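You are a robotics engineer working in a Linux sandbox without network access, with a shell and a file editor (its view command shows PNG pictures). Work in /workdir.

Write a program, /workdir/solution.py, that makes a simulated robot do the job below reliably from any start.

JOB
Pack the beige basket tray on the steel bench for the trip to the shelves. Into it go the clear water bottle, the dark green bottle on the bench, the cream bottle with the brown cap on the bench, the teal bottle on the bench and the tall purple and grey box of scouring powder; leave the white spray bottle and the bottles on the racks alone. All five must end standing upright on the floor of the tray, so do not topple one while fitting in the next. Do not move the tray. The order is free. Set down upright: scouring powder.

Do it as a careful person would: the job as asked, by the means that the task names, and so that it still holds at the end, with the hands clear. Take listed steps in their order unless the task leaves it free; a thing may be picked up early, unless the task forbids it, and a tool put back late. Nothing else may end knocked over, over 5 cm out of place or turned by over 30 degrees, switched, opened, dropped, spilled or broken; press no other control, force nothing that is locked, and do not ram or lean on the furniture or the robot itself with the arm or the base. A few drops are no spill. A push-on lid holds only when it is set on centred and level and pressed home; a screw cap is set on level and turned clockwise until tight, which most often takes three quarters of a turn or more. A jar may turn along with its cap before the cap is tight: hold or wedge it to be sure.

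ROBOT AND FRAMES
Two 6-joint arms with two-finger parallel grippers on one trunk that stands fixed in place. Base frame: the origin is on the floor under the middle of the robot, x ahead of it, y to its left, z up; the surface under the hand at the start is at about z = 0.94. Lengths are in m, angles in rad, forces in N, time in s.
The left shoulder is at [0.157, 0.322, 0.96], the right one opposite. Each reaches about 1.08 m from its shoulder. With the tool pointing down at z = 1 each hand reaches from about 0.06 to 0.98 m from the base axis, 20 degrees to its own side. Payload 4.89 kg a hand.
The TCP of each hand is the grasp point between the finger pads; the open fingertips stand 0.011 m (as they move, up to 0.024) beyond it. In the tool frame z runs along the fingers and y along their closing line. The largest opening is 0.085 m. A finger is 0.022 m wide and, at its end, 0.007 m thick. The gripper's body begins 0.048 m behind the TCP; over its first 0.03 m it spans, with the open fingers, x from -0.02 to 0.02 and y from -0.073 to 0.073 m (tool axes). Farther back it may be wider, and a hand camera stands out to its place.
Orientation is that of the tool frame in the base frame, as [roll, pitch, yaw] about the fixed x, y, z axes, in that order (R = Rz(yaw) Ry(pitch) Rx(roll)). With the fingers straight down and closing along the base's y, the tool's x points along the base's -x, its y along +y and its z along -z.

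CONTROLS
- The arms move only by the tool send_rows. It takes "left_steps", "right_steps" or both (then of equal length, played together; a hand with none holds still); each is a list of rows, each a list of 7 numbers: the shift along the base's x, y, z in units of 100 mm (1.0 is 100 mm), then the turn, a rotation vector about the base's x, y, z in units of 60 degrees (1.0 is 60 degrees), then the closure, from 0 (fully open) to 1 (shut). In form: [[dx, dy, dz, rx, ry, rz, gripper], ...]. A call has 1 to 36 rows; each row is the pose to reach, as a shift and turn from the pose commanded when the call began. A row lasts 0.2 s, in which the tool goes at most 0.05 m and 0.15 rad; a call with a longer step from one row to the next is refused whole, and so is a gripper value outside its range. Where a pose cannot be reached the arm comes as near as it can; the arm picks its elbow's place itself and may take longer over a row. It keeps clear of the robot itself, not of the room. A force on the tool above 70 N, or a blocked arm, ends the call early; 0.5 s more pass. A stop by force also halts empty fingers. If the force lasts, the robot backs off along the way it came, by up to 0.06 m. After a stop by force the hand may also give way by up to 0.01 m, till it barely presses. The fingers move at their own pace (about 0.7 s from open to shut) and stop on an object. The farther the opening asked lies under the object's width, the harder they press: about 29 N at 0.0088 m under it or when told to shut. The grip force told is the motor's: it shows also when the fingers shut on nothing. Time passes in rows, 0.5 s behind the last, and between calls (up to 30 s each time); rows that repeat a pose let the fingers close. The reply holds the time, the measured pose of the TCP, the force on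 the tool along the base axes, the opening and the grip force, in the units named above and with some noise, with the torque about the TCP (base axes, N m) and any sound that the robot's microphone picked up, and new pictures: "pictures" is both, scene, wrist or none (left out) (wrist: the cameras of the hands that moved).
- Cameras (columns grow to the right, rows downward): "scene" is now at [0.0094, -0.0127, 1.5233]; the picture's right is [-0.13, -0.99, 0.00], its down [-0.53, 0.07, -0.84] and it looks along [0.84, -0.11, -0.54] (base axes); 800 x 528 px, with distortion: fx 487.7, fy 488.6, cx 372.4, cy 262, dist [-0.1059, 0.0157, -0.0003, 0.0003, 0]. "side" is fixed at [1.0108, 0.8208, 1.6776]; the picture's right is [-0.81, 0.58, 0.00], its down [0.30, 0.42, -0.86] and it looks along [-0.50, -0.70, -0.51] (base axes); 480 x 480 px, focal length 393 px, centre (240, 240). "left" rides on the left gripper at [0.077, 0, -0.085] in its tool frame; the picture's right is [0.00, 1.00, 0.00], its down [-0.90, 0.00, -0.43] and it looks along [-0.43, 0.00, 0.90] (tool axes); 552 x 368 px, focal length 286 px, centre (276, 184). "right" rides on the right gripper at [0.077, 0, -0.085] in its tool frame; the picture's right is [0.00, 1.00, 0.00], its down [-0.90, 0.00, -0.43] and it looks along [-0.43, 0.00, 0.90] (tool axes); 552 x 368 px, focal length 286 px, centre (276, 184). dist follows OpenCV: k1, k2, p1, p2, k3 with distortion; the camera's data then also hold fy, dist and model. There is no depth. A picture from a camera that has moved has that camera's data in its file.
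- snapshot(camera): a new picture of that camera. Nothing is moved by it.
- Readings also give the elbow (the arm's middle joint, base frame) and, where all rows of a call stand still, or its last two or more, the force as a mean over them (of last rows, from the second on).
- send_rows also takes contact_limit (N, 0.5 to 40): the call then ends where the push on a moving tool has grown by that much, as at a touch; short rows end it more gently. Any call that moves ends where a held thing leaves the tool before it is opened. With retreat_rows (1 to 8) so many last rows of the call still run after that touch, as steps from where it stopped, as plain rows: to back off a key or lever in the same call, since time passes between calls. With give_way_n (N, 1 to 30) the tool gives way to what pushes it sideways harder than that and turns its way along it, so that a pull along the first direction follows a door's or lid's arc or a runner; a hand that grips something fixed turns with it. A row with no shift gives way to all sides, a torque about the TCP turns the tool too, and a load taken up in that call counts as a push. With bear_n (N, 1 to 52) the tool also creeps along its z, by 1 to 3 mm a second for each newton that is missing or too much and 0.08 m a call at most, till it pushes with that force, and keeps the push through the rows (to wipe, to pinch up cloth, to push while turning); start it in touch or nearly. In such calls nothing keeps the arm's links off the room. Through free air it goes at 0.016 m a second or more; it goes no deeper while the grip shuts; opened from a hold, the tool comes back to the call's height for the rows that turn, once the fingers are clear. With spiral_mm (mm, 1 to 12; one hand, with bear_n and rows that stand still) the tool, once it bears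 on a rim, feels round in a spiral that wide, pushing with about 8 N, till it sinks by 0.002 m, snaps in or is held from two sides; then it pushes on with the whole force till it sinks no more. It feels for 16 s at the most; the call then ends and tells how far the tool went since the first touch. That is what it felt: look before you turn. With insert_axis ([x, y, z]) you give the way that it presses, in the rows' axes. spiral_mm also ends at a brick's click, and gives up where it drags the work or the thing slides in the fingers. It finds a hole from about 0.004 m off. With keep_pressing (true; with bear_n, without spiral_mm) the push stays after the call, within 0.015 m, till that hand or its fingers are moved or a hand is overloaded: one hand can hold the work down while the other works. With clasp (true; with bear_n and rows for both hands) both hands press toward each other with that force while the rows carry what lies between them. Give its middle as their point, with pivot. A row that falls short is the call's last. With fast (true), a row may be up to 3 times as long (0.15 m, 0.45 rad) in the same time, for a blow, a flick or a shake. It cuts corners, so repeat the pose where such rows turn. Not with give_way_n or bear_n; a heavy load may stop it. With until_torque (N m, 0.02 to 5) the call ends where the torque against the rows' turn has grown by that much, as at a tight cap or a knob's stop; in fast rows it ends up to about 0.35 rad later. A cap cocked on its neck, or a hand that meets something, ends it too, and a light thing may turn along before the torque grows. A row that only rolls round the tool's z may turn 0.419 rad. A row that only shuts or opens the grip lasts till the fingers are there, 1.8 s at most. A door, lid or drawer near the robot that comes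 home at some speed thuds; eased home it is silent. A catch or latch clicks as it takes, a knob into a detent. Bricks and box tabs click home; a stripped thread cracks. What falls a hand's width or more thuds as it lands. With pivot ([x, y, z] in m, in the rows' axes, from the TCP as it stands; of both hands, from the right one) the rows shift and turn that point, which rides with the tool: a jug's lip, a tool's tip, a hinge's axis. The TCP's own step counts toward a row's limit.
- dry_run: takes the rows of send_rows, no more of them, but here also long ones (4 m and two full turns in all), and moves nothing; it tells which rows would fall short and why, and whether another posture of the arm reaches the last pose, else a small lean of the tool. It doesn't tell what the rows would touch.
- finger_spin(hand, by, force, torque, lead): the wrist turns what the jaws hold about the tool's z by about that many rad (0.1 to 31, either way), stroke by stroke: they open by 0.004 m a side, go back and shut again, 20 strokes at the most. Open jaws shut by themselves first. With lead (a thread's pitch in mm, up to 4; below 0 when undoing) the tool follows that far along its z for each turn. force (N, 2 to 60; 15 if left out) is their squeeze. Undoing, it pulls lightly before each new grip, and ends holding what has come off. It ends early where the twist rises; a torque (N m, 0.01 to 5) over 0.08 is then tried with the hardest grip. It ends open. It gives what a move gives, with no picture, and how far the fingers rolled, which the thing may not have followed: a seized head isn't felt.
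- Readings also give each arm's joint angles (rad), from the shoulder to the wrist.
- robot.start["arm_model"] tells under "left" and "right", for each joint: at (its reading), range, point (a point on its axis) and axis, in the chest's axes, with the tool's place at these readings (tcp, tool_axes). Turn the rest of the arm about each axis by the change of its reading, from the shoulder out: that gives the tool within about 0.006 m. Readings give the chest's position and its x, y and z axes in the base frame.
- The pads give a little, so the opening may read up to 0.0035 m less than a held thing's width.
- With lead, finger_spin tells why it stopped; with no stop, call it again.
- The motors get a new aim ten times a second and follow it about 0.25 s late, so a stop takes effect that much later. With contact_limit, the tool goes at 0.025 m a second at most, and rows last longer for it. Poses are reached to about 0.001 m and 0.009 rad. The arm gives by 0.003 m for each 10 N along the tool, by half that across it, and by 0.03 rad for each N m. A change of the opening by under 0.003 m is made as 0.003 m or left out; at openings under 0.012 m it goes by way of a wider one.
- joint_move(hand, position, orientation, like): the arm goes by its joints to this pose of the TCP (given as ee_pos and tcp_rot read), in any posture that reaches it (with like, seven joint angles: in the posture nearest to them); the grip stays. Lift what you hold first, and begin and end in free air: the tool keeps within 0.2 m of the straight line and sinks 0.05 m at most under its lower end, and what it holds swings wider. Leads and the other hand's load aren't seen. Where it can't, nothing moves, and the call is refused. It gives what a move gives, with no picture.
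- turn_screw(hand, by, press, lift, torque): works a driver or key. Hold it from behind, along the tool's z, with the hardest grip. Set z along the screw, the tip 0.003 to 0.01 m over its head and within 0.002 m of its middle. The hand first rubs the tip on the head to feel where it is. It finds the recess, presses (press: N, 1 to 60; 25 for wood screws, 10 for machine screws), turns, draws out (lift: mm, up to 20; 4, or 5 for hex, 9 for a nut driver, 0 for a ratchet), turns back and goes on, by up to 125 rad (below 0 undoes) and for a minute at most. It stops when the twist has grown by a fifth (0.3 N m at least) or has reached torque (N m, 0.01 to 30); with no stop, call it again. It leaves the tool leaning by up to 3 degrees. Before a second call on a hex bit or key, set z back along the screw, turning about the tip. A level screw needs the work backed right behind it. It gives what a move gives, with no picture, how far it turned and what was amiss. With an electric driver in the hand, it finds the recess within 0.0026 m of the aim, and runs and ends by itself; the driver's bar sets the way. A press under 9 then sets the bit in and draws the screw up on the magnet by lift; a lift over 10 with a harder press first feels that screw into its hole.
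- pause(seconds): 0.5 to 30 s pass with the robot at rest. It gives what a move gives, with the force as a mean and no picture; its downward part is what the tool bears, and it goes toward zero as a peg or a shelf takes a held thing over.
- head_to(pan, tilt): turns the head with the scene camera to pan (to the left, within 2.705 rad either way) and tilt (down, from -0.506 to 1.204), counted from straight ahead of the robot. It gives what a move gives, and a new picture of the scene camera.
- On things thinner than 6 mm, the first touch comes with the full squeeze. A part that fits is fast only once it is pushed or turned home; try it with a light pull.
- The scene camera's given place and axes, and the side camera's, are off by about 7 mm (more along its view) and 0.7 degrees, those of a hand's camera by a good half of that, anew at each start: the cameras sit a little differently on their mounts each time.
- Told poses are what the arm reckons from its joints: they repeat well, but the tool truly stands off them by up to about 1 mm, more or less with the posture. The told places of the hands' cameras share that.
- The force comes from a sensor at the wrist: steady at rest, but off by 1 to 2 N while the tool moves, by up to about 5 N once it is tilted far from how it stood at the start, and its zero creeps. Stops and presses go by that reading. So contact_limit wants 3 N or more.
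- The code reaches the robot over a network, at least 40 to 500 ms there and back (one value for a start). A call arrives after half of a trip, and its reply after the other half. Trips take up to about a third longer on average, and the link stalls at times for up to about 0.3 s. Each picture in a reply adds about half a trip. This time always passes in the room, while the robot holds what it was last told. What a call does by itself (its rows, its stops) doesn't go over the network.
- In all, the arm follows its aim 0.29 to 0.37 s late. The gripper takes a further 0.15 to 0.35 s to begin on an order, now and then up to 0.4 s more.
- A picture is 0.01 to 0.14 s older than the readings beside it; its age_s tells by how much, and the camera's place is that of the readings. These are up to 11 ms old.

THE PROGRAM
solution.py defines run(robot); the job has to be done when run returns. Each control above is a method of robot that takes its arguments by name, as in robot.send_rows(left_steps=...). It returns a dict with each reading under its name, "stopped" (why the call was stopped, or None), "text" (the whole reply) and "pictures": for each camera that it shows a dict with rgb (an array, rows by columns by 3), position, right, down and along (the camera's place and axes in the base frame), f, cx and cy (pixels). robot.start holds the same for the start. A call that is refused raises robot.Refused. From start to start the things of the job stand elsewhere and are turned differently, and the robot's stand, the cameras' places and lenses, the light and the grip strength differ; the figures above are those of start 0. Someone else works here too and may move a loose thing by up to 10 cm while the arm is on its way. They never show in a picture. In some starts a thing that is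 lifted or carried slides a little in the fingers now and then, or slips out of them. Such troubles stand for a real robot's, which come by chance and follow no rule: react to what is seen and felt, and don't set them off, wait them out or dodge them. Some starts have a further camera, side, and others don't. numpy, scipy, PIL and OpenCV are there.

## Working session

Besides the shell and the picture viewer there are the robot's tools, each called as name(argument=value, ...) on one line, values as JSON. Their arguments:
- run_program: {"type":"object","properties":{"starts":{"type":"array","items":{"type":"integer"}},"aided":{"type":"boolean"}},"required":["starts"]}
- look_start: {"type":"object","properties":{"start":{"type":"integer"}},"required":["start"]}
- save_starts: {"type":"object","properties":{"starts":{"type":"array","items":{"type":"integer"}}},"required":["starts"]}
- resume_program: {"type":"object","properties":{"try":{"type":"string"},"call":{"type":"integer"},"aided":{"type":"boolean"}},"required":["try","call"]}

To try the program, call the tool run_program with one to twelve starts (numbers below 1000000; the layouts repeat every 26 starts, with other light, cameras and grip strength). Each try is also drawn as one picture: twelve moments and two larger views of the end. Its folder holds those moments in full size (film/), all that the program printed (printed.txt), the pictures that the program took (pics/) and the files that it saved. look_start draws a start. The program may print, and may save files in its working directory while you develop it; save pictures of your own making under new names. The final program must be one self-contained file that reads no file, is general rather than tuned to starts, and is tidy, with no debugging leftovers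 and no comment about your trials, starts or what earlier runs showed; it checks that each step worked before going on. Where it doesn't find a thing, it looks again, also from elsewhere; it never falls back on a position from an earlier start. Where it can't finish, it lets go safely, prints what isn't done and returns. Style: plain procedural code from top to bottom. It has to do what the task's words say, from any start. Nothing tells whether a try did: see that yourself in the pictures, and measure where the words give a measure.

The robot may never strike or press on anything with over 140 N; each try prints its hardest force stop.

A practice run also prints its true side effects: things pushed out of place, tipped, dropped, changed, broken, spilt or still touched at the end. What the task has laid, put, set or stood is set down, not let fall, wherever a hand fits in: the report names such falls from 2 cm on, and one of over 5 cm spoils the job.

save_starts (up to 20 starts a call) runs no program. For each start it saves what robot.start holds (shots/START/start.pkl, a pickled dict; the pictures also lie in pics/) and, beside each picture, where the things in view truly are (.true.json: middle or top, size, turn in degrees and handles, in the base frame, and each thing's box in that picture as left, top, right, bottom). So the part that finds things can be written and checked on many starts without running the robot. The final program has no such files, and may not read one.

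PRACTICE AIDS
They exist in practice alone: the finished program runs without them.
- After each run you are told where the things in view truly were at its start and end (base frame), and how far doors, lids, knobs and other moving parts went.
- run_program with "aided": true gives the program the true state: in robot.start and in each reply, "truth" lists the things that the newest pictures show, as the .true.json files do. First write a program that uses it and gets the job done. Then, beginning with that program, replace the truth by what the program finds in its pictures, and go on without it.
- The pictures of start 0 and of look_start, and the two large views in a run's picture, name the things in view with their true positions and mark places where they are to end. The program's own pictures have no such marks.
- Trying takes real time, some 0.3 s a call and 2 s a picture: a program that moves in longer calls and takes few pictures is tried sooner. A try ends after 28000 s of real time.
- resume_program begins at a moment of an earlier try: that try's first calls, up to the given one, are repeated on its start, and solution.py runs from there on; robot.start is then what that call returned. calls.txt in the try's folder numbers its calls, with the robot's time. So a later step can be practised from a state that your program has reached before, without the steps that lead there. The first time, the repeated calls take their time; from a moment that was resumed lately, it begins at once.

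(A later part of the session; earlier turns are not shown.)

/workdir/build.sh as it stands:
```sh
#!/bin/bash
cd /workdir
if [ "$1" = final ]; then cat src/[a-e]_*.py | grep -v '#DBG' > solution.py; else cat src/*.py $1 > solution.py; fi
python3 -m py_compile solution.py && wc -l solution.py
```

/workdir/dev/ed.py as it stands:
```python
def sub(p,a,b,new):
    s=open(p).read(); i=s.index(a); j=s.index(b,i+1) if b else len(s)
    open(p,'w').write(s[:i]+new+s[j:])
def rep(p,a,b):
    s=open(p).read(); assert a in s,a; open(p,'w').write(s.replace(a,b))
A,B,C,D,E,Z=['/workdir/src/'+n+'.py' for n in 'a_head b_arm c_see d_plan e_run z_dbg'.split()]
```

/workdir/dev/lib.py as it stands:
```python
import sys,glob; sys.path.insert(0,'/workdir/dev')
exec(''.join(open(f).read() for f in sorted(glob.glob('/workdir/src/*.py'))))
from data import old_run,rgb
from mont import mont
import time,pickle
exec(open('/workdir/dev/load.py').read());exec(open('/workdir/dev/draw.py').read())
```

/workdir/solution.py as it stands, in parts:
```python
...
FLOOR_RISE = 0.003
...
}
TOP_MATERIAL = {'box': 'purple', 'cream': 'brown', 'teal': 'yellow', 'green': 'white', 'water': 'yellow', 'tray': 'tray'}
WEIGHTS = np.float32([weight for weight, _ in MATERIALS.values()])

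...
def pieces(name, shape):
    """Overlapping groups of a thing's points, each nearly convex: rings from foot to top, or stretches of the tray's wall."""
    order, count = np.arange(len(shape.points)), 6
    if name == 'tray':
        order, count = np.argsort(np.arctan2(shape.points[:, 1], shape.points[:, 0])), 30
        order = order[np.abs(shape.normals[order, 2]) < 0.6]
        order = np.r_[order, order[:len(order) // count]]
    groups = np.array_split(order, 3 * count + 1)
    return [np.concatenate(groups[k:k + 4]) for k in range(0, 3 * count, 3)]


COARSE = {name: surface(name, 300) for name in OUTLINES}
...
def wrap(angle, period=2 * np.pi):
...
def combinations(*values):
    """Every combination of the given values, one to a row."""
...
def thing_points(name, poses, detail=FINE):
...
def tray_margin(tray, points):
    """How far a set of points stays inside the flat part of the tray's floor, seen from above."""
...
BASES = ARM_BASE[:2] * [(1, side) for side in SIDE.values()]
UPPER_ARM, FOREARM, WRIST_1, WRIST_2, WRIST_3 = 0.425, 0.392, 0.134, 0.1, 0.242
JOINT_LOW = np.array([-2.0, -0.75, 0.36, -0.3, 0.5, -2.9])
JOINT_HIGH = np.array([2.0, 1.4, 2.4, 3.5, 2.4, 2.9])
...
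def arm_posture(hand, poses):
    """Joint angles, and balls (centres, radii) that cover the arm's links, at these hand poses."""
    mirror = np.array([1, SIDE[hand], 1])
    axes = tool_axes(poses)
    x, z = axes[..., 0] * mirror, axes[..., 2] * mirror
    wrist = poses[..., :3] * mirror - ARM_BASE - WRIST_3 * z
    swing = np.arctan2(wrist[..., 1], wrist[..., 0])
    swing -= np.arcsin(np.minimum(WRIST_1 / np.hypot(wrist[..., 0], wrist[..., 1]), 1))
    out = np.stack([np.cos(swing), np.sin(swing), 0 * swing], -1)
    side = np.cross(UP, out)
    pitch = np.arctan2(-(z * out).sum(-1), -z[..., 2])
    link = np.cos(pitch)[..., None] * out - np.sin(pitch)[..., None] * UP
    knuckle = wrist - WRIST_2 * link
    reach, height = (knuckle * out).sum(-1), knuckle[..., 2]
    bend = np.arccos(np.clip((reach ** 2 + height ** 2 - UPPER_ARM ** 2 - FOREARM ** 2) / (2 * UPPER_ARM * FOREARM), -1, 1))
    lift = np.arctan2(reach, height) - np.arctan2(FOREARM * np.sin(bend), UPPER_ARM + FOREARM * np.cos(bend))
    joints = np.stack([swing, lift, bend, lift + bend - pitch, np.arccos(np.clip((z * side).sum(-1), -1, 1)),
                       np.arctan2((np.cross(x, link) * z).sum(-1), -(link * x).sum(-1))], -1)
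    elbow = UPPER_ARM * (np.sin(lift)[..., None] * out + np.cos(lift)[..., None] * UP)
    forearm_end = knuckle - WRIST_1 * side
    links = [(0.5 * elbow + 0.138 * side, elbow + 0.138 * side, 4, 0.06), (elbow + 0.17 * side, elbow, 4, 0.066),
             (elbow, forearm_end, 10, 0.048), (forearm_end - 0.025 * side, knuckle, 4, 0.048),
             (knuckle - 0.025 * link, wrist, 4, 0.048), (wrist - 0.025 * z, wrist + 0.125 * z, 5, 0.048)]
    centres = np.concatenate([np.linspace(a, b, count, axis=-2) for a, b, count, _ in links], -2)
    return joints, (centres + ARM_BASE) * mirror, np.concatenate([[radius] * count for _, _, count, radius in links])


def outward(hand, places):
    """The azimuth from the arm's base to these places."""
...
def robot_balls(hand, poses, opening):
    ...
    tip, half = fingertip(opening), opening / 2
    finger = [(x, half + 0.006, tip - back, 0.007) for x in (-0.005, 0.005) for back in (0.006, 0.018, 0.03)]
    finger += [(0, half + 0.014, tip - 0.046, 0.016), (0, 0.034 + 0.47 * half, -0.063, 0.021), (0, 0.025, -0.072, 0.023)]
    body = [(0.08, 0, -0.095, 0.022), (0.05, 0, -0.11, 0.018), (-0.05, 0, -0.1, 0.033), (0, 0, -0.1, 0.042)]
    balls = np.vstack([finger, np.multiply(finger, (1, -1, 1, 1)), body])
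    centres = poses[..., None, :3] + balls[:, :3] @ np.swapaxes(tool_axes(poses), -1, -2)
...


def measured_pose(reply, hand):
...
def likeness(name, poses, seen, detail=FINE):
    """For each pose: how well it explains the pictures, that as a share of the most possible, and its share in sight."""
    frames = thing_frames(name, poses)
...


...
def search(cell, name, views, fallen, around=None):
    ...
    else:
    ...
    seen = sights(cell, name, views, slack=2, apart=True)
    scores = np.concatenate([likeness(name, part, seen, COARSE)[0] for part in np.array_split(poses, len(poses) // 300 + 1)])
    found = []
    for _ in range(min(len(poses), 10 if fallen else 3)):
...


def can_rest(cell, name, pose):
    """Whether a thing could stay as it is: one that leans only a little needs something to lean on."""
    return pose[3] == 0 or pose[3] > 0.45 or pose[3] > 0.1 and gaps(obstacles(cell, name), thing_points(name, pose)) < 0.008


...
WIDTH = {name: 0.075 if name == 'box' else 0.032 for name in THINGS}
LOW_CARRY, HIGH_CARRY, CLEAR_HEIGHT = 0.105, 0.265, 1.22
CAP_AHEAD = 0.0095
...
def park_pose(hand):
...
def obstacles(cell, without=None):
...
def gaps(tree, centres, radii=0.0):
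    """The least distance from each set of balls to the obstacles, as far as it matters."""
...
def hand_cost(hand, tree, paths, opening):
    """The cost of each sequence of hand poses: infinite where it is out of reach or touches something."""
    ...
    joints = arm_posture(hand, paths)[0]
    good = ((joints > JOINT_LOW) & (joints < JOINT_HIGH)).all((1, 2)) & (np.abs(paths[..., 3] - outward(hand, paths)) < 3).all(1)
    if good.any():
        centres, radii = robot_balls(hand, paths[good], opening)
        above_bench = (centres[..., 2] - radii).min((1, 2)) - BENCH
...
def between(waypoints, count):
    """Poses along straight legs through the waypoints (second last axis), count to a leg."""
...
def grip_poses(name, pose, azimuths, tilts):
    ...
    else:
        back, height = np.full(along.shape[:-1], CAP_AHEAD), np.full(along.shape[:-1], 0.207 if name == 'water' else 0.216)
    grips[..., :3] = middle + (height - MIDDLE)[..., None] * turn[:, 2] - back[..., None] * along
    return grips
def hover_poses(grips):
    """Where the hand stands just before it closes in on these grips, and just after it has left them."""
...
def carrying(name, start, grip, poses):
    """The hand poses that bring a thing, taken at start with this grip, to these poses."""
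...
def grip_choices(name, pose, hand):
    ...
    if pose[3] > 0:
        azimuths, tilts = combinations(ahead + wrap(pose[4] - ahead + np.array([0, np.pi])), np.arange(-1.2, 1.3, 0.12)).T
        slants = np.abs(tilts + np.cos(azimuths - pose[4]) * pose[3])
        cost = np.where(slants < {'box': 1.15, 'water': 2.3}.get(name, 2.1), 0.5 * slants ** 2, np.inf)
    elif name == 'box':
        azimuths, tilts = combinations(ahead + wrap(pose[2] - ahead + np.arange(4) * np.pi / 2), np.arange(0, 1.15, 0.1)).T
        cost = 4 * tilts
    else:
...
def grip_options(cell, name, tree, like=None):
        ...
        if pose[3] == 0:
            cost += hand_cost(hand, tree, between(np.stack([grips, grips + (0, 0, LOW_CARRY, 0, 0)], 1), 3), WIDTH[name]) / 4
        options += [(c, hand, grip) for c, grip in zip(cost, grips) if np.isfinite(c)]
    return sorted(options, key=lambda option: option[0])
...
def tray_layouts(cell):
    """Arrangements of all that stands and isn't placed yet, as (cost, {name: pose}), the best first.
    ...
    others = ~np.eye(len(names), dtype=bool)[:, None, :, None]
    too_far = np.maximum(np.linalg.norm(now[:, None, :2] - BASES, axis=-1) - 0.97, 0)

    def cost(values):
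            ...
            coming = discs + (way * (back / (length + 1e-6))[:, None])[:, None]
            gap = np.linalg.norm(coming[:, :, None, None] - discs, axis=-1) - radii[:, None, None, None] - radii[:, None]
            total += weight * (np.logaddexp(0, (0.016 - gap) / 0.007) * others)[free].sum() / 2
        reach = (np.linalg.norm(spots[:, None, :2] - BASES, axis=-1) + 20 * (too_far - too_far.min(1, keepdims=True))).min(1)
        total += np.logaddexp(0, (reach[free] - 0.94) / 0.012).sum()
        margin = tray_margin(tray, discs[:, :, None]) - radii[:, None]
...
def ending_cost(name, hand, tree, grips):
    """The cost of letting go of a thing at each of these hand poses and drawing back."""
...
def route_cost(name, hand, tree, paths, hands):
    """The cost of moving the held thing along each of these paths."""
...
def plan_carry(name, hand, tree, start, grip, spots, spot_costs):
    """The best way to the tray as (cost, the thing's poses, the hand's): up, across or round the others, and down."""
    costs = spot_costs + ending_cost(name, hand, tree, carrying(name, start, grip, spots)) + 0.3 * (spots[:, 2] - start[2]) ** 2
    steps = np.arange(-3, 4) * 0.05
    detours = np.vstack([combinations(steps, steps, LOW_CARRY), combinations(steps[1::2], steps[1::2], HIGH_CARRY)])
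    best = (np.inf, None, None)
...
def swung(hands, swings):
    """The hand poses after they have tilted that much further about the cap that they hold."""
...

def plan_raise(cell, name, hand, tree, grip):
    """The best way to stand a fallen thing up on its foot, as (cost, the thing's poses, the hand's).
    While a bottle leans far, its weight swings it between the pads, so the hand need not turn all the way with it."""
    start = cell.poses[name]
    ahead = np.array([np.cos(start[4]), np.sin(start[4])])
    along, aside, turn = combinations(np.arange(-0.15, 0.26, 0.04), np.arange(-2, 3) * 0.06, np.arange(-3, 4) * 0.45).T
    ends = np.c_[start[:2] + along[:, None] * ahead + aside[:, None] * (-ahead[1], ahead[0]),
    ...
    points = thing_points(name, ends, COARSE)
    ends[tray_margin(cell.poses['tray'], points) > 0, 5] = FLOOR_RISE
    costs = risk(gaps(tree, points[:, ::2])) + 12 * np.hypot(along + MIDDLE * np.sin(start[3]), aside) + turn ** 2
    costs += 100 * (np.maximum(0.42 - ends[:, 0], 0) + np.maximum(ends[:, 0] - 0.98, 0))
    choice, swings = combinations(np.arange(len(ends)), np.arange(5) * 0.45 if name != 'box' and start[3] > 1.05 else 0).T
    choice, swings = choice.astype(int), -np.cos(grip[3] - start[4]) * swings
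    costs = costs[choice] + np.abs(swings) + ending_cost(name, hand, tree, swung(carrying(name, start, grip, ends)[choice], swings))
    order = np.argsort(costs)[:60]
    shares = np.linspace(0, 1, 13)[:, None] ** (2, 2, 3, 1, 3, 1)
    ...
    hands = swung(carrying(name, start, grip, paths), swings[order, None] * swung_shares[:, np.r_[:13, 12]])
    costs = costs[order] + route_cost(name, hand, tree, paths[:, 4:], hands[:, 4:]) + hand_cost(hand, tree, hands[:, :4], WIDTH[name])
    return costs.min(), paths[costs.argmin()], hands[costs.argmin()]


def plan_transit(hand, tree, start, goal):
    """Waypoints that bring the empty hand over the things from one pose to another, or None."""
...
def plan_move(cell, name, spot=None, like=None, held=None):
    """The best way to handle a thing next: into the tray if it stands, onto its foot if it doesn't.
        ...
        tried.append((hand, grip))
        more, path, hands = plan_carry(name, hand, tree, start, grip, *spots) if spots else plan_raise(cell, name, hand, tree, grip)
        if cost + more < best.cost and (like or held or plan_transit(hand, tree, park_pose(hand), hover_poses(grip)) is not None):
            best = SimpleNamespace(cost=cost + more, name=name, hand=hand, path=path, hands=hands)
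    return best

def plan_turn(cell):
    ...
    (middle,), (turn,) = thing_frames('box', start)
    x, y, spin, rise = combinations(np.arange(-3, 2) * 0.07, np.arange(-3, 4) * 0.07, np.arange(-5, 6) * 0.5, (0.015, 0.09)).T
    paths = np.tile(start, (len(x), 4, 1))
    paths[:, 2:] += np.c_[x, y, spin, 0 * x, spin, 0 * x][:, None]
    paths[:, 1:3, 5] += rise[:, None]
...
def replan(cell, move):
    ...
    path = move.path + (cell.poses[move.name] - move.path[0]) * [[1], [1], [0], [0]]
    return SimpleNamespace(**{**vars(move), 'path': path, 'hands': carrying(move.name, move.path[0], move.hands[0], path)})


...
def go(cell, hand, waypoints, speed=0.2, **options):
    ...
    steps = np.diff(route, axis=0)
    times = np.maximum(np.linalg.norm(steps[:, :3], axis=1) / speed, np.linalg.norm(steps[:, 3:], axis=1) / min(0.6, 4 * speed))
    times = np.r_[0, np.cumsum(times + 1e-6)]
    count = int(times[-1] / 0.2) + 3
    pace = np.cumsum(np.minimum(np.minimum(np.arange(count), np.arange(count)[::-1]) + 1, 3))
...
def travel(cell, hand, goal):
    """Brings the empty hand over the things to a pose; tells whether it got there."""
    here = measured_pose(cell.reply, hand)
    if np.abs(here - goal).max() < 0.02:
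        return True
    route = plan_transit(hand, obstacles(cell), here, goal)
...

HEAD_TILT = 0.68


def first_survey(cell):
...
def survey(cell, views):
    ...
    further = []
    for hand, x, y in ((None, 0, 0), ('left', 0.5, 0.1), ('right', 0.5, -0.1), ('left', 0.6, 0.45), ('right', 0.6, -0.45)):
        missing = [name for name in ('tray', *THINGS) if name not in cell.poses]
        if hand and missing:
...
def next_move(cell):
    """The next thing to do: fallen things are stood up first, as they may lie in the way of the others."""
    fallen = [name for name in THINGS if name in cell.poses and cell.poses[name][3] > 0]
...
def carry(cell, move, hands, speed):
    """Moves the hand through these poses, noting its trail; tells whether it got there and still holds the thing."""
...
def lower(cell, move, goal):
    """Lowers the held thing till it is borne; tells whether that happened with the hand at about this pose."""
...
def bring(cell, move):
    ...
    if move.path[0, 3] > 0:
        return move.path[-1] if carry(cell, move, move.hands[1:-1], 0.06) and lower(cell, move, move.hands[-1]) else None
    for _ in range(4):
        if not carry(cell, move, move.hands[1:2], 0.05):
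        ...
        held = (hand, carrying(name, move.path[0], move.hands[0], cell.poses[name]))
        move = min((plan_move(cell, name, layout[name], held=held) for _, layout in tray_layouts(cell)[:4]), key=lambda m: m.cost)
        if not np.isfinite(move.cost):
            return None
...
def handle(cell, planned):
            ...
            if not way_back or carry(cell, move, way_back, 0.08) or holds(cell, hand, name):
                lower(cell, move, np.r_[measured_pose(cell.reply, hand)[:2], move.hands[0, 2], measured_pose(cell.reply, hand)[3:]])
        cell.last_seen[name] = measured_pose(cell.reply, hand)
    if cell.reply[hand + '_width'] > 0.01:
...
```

```bash
cd /workdir && cat > dev/tidy1.py <<'EOF'
exec(open('dev/ed.py').read())
rep(A, """TOP_MATERIAL = {'box': 'purple', 'cream': 'brown', 'teal': 'yellow', 'green': 'white', 'water': 'yellow', 'tray': 'tray'}""",
"""TOP_MATERIAL = {'box': 'purple', 'cream': 'brown', 'teal': 'yellow', 'green': 'white', 'water': 'yellow',
                'tray': 'tray'}""")
rep(A, '''"""Overlapping groups of a thing's points, each nearly convex: rings from foot to top, or stretches of the tray's wall."""''',
'''"""Overlapping, nearly convex groups of a thing's points: rings from foot to top, or stretches of tray wall."""''')
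rep(B, """    bend = np.arccos(np.clip((reach ** 2 + height ** 2 - UPPER_ARM ** 2 - FOREARM ** 2) / (2 * UPPER_ARM * FOREARM), -1, 1))
""", """    cosine = (reach ** 2 + height ** 2 - UPPER_ARM ** 2 - FOREARM ** 2) / (2 * UPPER_ARM * FOREARM)
    bend = np.arccos(np.clip(cosine, -1, 1))
""")
rep(B, """    finger += [(0, half + 0.014, tip - 0.046, 0.016), (0, 0.034 + 0.47 * half, -0.063, 0.021), (0, 0.025, -0.072, 0.023)]
""", """    finger += [(0, half + 0.014, tip - 0.046, 0.016), (0, 0.034 + 0.47 * half, -0.063, 0.021),
               (0, 0.025, -0.072, 0.023)]
""")
s = open(C).read()
open(C, 'w').write('\n\n' + s.lstrip('\n'))
s = open(B).read()
open(B, 'w').write(s.rstrip('\n') + '\n')
rep(C, '''"""For each pose: how well it explains the pictures, that as a share of the most possible, and its share in sight."""''',
'''"""For each pose: how well it explains the pictures, that as a share of the most possible, its share in sight."""''')
rep(C, """    scores = np.concatenate([likeness(name, part, seen, COARSE)[0] for part in np.array_split(poses, len(poses) // 300 + 1)])
""", """    parts = np.array_split(poses, len(poses) // 300 + 1)
    scores = np.concatenate([likeness(name, part, seen, COARSE)[0] for part in parts])
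""")
rep(C, """    return pose[3] == 0 or pose[3] > 0.45 or pose[3] > 0.1 and gaps(obstacles(cell, name), thing_points(name, pose)) < 0.008
""", """    if pose[3] == 0 or pose[3] > 0.45:
        return True
    return pose[3] > 0.1 and gaps(obstacles(cell, name), thing_points(name, pose)) < 0.008
""")
rep(D, """    good = ((joints > JOINT_LOW) & (joints < JOINT_HIGH)).all((1, 2)) & (np.abs(paths[..., 3] - outward(hand, paths)) < 3).all(1)
""", """    good = ((joints > JOINT_LOW) & (joints < JOINT_HIGH)).all((1, 2))
    good &= (np.abs(paths[..., 3] - outward(hand, paths)) < 3).all(1)
""")
rep(D, """        back, height = np.full(along.shape[:-1], CAP_AHEAD), np.full(along.shape[:-1], 0.207 if name == 'water' else 0.216)
""", """        back = np.full(along.shape[:-1], CAP_AHEAD)
        height = np.full(along.shape[:-1], 0.207 if name == 'water' else 0.216)
""")
rep(D, """        azimuths, tilts = combinations(ahead + wrap(pose[4] - ahead + np.array([0, np.pi])), np.arange(-1.2, 1.3, 0.12)).T
""", """        lengthwise = ahead + wrap(pose[4] - ahead + np.array([0, np.pi]))
        azimuths, tilts = combinations(lengthwise, np.arange(-1.2, 1.3, 0.12)).T
""")
rep(D, """        azimuths, tilts = combinations(ahead + wrap(pose[2] - ahead + np.arange(4) * np.pi / 2), np.arange(0, 1.15, 0.1)).T
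""", """        square_on = ahead + wrap(pose[2] - ahead + np.arange(4) * np.pi / 2)
        azimuths, tilts = combinations(square_on, np.arange(0, 1.15, 0.1)).T
""")
rep(D, """            cost += hand_cost(hand, tree, between(np.stack([grips, grips + (0, 0, LOW_CARRY, 0, 0)], 1), 3), WIDTH[name]) / 4
""", """            lifts = between(np.stack([grips, grips + (0, 0, LOW_CARRY, 0, 0)], 1), 3)
            cost += hand_cost(hand, tree, lifts, WIDTH[name]) / 4
""")
rep(D, """            gap = np.linalg.norm(coming[:, :, None, None] - discs, axis=-1) - radii[:, None, None, None] - radii[:, None]
""", """            gap = np.linalg.norm(coming[:, :, None, None] - discs, axis=-1) - least_distance
""")
rep(D, """    too_far = np.maximum(np.linalg.norm(now[:, None, :2] - BASES, axis=-1) - 0.97, 0)
""", """    least_distance = radii[:, None, None, None] + radii[:, None]
    too_far = np.maximum(np.linalg.norm(now[:, None, :2] - BASES, axis=-1) - 0.97, 0)
    too_far -= too_far.min(1, keepdims=True)
""")
rep(D, """        reach = (np.linalg.norm(spots[:, None, :2] - BASES, axis=-1) + 20 * (too_far - too_far.min(1, keepdims=True))).min(1)
""", """        reach = (np.linalg.norm(spots[:, None, :2] - BASES, axis=-1) + 20 * too_far).min(1)
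""")
rep(D, """    costs = spot_costs + ending_cost(name, hand, tree, carrying(name, start, grip, spots)) + 0.3 * (spots[:, 2] - start[2]) ** 2
""", """    costs = spot_costs + ending_cost(name, hand, tree, carrying(name, start, grip, spots))
    costs += 0.3 * (spots[:, 2] - start[2]) ** 2
""")
rep(D, """    choice, swings = combinations(np.arange(len(ends)), np.arange(5) * 0.45 if name != 'box' and start[3] > 1.05 else 0).T
""", """    can_swing = name != 'box' and start[3] > 1.05
    choice, swings = combinations(np.arange(len(ends)), np.arange(5) * 0.45 if can_swing else 0).T
""")
rep(D, """    costs = costs[choice] + np.abs(swings) + ending_cost(name, hand, tree, swung(carrying(name, start, grip, ends)[choice], swings))
""", """    last_hands = swung(carrying(name, start, grip, ends)[choice], swings)
    costs = costs[choice] + np.abs(swings) + ending_cost(name, hand, tree, last_hands)
""")
rep(D, """    costs = costs[order] + route_cost(name, hand, tree, paths[:, 4:], hands[:, 4:]) + hand_cost(hand, tree, hands[:, :4], WIDTH[name])
""", """    costs = costs[order] + route_cost(name, hand, tree, paths[:, 4:], hands[:, 4:])
    costs += hand_cost(hand, tree, hands[:, :4], WIDTH[name])
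""")
rep(D, """        more, path, hands = plan_carry(name, hand, tree, start, grip, *spots) if spots else plan_raise(cell, name, hand, tree, grip)
        if cost + more < best.cost and (like or held or plan_transit(hand, tree, park_pose(hand), hover_poses(grip)) is not None):
            best = SimpleNamespace(cost=cost + more, name=name, hand=hand, path=path, hands=hands)
""", """        if spots:
            more, path, hands = plan_carry(name, hand, tree, start, grip, *spots)
        else:
            more, path, hands = plan_raise(name, hand, tree, start, grip, cell.poses['tray'])
        if cost + more >= best.cost:
            continue
        if like or held or plan_transit(hand, tree, park_pose(hand), hover_poses(grip)) is not None:
            best = SimpleNamespace(cost=cost + more, name=name, hand=hand, path=path, hands=hands)
""")
rep(D, "def plan_raise(cell, name, hand, tree, grip):", "def plan_raise(name, hand, tree, start, grip, tray):")
rep(D, """    start = cell.poses[name]
    ahead = np.array([np.cos(start[4]), np.sin(start[4])])
""", """    ahead = np.array([np.cos(start[4]), np.sin(start[4])])
""")
rep(D, "    ends[tray_margin(cell.poses['tray'], points) > 0, 5] = FLOOR_RISE", "    ends[tray_margin(tray, points) > 0, 5] = FLOOR_RISE")
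rep(D, """    x, y, spin, rise = combinations(np.arange(-3, 2) * 0.07, np.arange(-3, 4) * 0.07, np.arange(-5, 6) * 0.5, (0.015, 0.09)).T
""", """    x, y, spin, rise = combinations(np.arange(-3, 2) * 0.07, np.arange(-3, 4) * 0.07, np.arange(-5, 6) * 0.5,
                                    (0.015, 0.09)).T
""")
rep(D, """    return SimpleNamespace(**{**vars(move), 'path': path, 'hands': carrying(move.name, move.path[0], move.hands[0], path)})
""", """    hands = carrying(move.name, move.path[0], move.hands[0], path)
    return SimpleNamespace(cost=move.cost, name=move.name, hand=move.hand, path=path, hands=hands)
""")
rep(E, """    times = np.maximum(np.linalg.norm(steps[:, :3], axis=1) / speed, np.linalg.norm(steps[:, 3:], axis=1) / min(0.6, 4 * speed))
""", """    times = np.maximum(np.linalg.norm(steps[:, :3], axis=1) / speed,
                       np.linalg.norm(steps[:, 3:], axis=1) / min(0.6, 4 * speed))
""")
rep(E, """    for hand, x, y in ((None, 0, 0), ('left', 0.5, 0.1), ('right', 0.5, -0.1), ('left', 0.6, 0.45), ('right', 0.6, -0.45)):
""", """    for hand, x, y in ((None, 0, 0), *LOOKOUTS):
""")
rep(E, """HEAD_TILT = 0.68
""", """HEAD_TILT = 0.68
LOOKOUTS = (('left', 0.5, 0.1), ('right', 0.5, -0.1), ('left', 0.6, 0.45), ('right', 0.6, -0.45))
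""")
rep(E, """        return move.path[-1] if carry(cell, move, move.hands[1:-1], 0.06) and lower(cell, move, move.hands[-1]) else None
""", """        done = carry(cell, move, move.hands[1:-1], 0.06) and lower(cell, move, move.hands[-1])
        return move.path[-1] if done else None
""")
rep(E, """        move = min((plan_move(cell, name, layout[name], held=held) for _, layout in tray_layouts(cell)[:4]), key=lambda m: m.cost)
""", """        choices = [plan_move(cell, name, layout[name], held=held) for _, layout in tray_layouts(cell)[:4]]
        move = min(choices, key=lambda choice: choice.cost)
""")
rep(E, """                lower(cell, move, np.r_[measured_pose(cell.reply, hand)[:2], move.hands[0, 2], measured_pose(cell.reply, hand)[3:]])
""", """                here = measured_pose(cell.reply, hand)
                lower(cell, move, np.r_[here[:2], move.hands[0, 2], here[3:]])
""")
rep(E, '''"""The next thing to do: fallen things are stood up first, as they may lie in the way of the others."""''',
'''"""The next move, or None; fallen things are seen to first, as they may lie in the way of the others."""''')
EOF
python3 dev/tidy1.py && ./build.sh final && awk 'length > 120 {print FNR": "$0}' solution.py
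cat > dev/flakes.py <<'EOF'
import ast, builtins, symtable, re
src = open('/workdir/solution.py').read()
tree = ast.parse(src)
top = symtable.symtable(src, 's', 'exec')
defined = {s.get_name() for s in top.get_symbols() if s.is_assigned() or s.is_imported() or s.is_namespace()}
def walk(t):
    for s in t.get_symbols():
        if s.is_global() and s.is_referenced() and s.get_name() not in defined and not hasattr(builtins, s.get_name()):
            print('undefined', t.get_name(), s.get_name())
    for c in t.get_children(): walk(c)
walk(top)
loads = [n.id for n in ast.walk(tree) if isinstance(n, ast.Name) and isinstance(n.ctx, ast.Load)]
for d in defined:
    if d not in loads and d != 'run': print('unused global', d)
for f in ast.walk(tree):
    if isinstance(f, ast.FunctionDef):
        l = {n.id for n in ast.walk(f) if isinstance(n, ast.Name) and isinstance(n.ctx, ast.Load)}
        st = {n.id for n in ast.walk(f) if isinstance(n, ast.Name) and isinstance(n.ctx, ast.Store)} | {a.arg for a in f.args.args}
        for x in st - l - {'_'}: print('unused local', f.name, x)
print(re.findall(r'truth|open\(|pickle|DBG|\blog\(', src))
EOF
python3 dev/flakes.py; grep -n "plan_raise" dev/*.py | head
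```

```text
1219 solution.py
unused global _
['log(']
dev/t_why.py:14:for c,hand,g in grip_options(cell,n,tree): print(round(c,1),hand,g.round(2),plan_raise(cell,n,hand,tree,g)[0])
dev/tidy1.py:77:rep(D, """        more, path, hands = plan_carry(name, hand, tree, start, grip, *spots) if spots else plan_raise(cell, name, hand, tree, grip)
dev/tidy1.py:83:            more, path, hands = plan_raise(name, hand, tree, start, grip, cell.poses['tray'])
dev/tidy1.py:89:rep(D, "def plan_raise(cell, name, hand, tree, grip):", "def plan_raise(name, hand, tree, start, grip, tray):")
```

```bash
cd /workdir && sed -i "s/plan_raise(cell,n,hand,tree,g)/plan_raise(n,hand,tree,cell.poses[n],g,cell.poses['tray'])/" dev/t_why.py && ./build.sh && tail -5 solution.py | cut -c1-200; df -h /workdir | tail -1
```

```text
1268 solution.py
    try: real_run(robot)
    except Exception: print(traceback.format_exc())
    finally:
        open('log.txt', 'w').write('\n'.join(LOG) + '\n'); pickle.dump(DATA, open('data.pkl', 'wb'))
        print(f'cpu {time.process_time() - t0:.0f}s moves', sum(l.startswith('MOVE') for l in LOG), 'slips', sum('left the tool' in l for l in LOG), ' '.join(l.split()[0] + ':' + l.split()[1] for l in
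/dev/vda        252G  4.6G   77G   6% /
```

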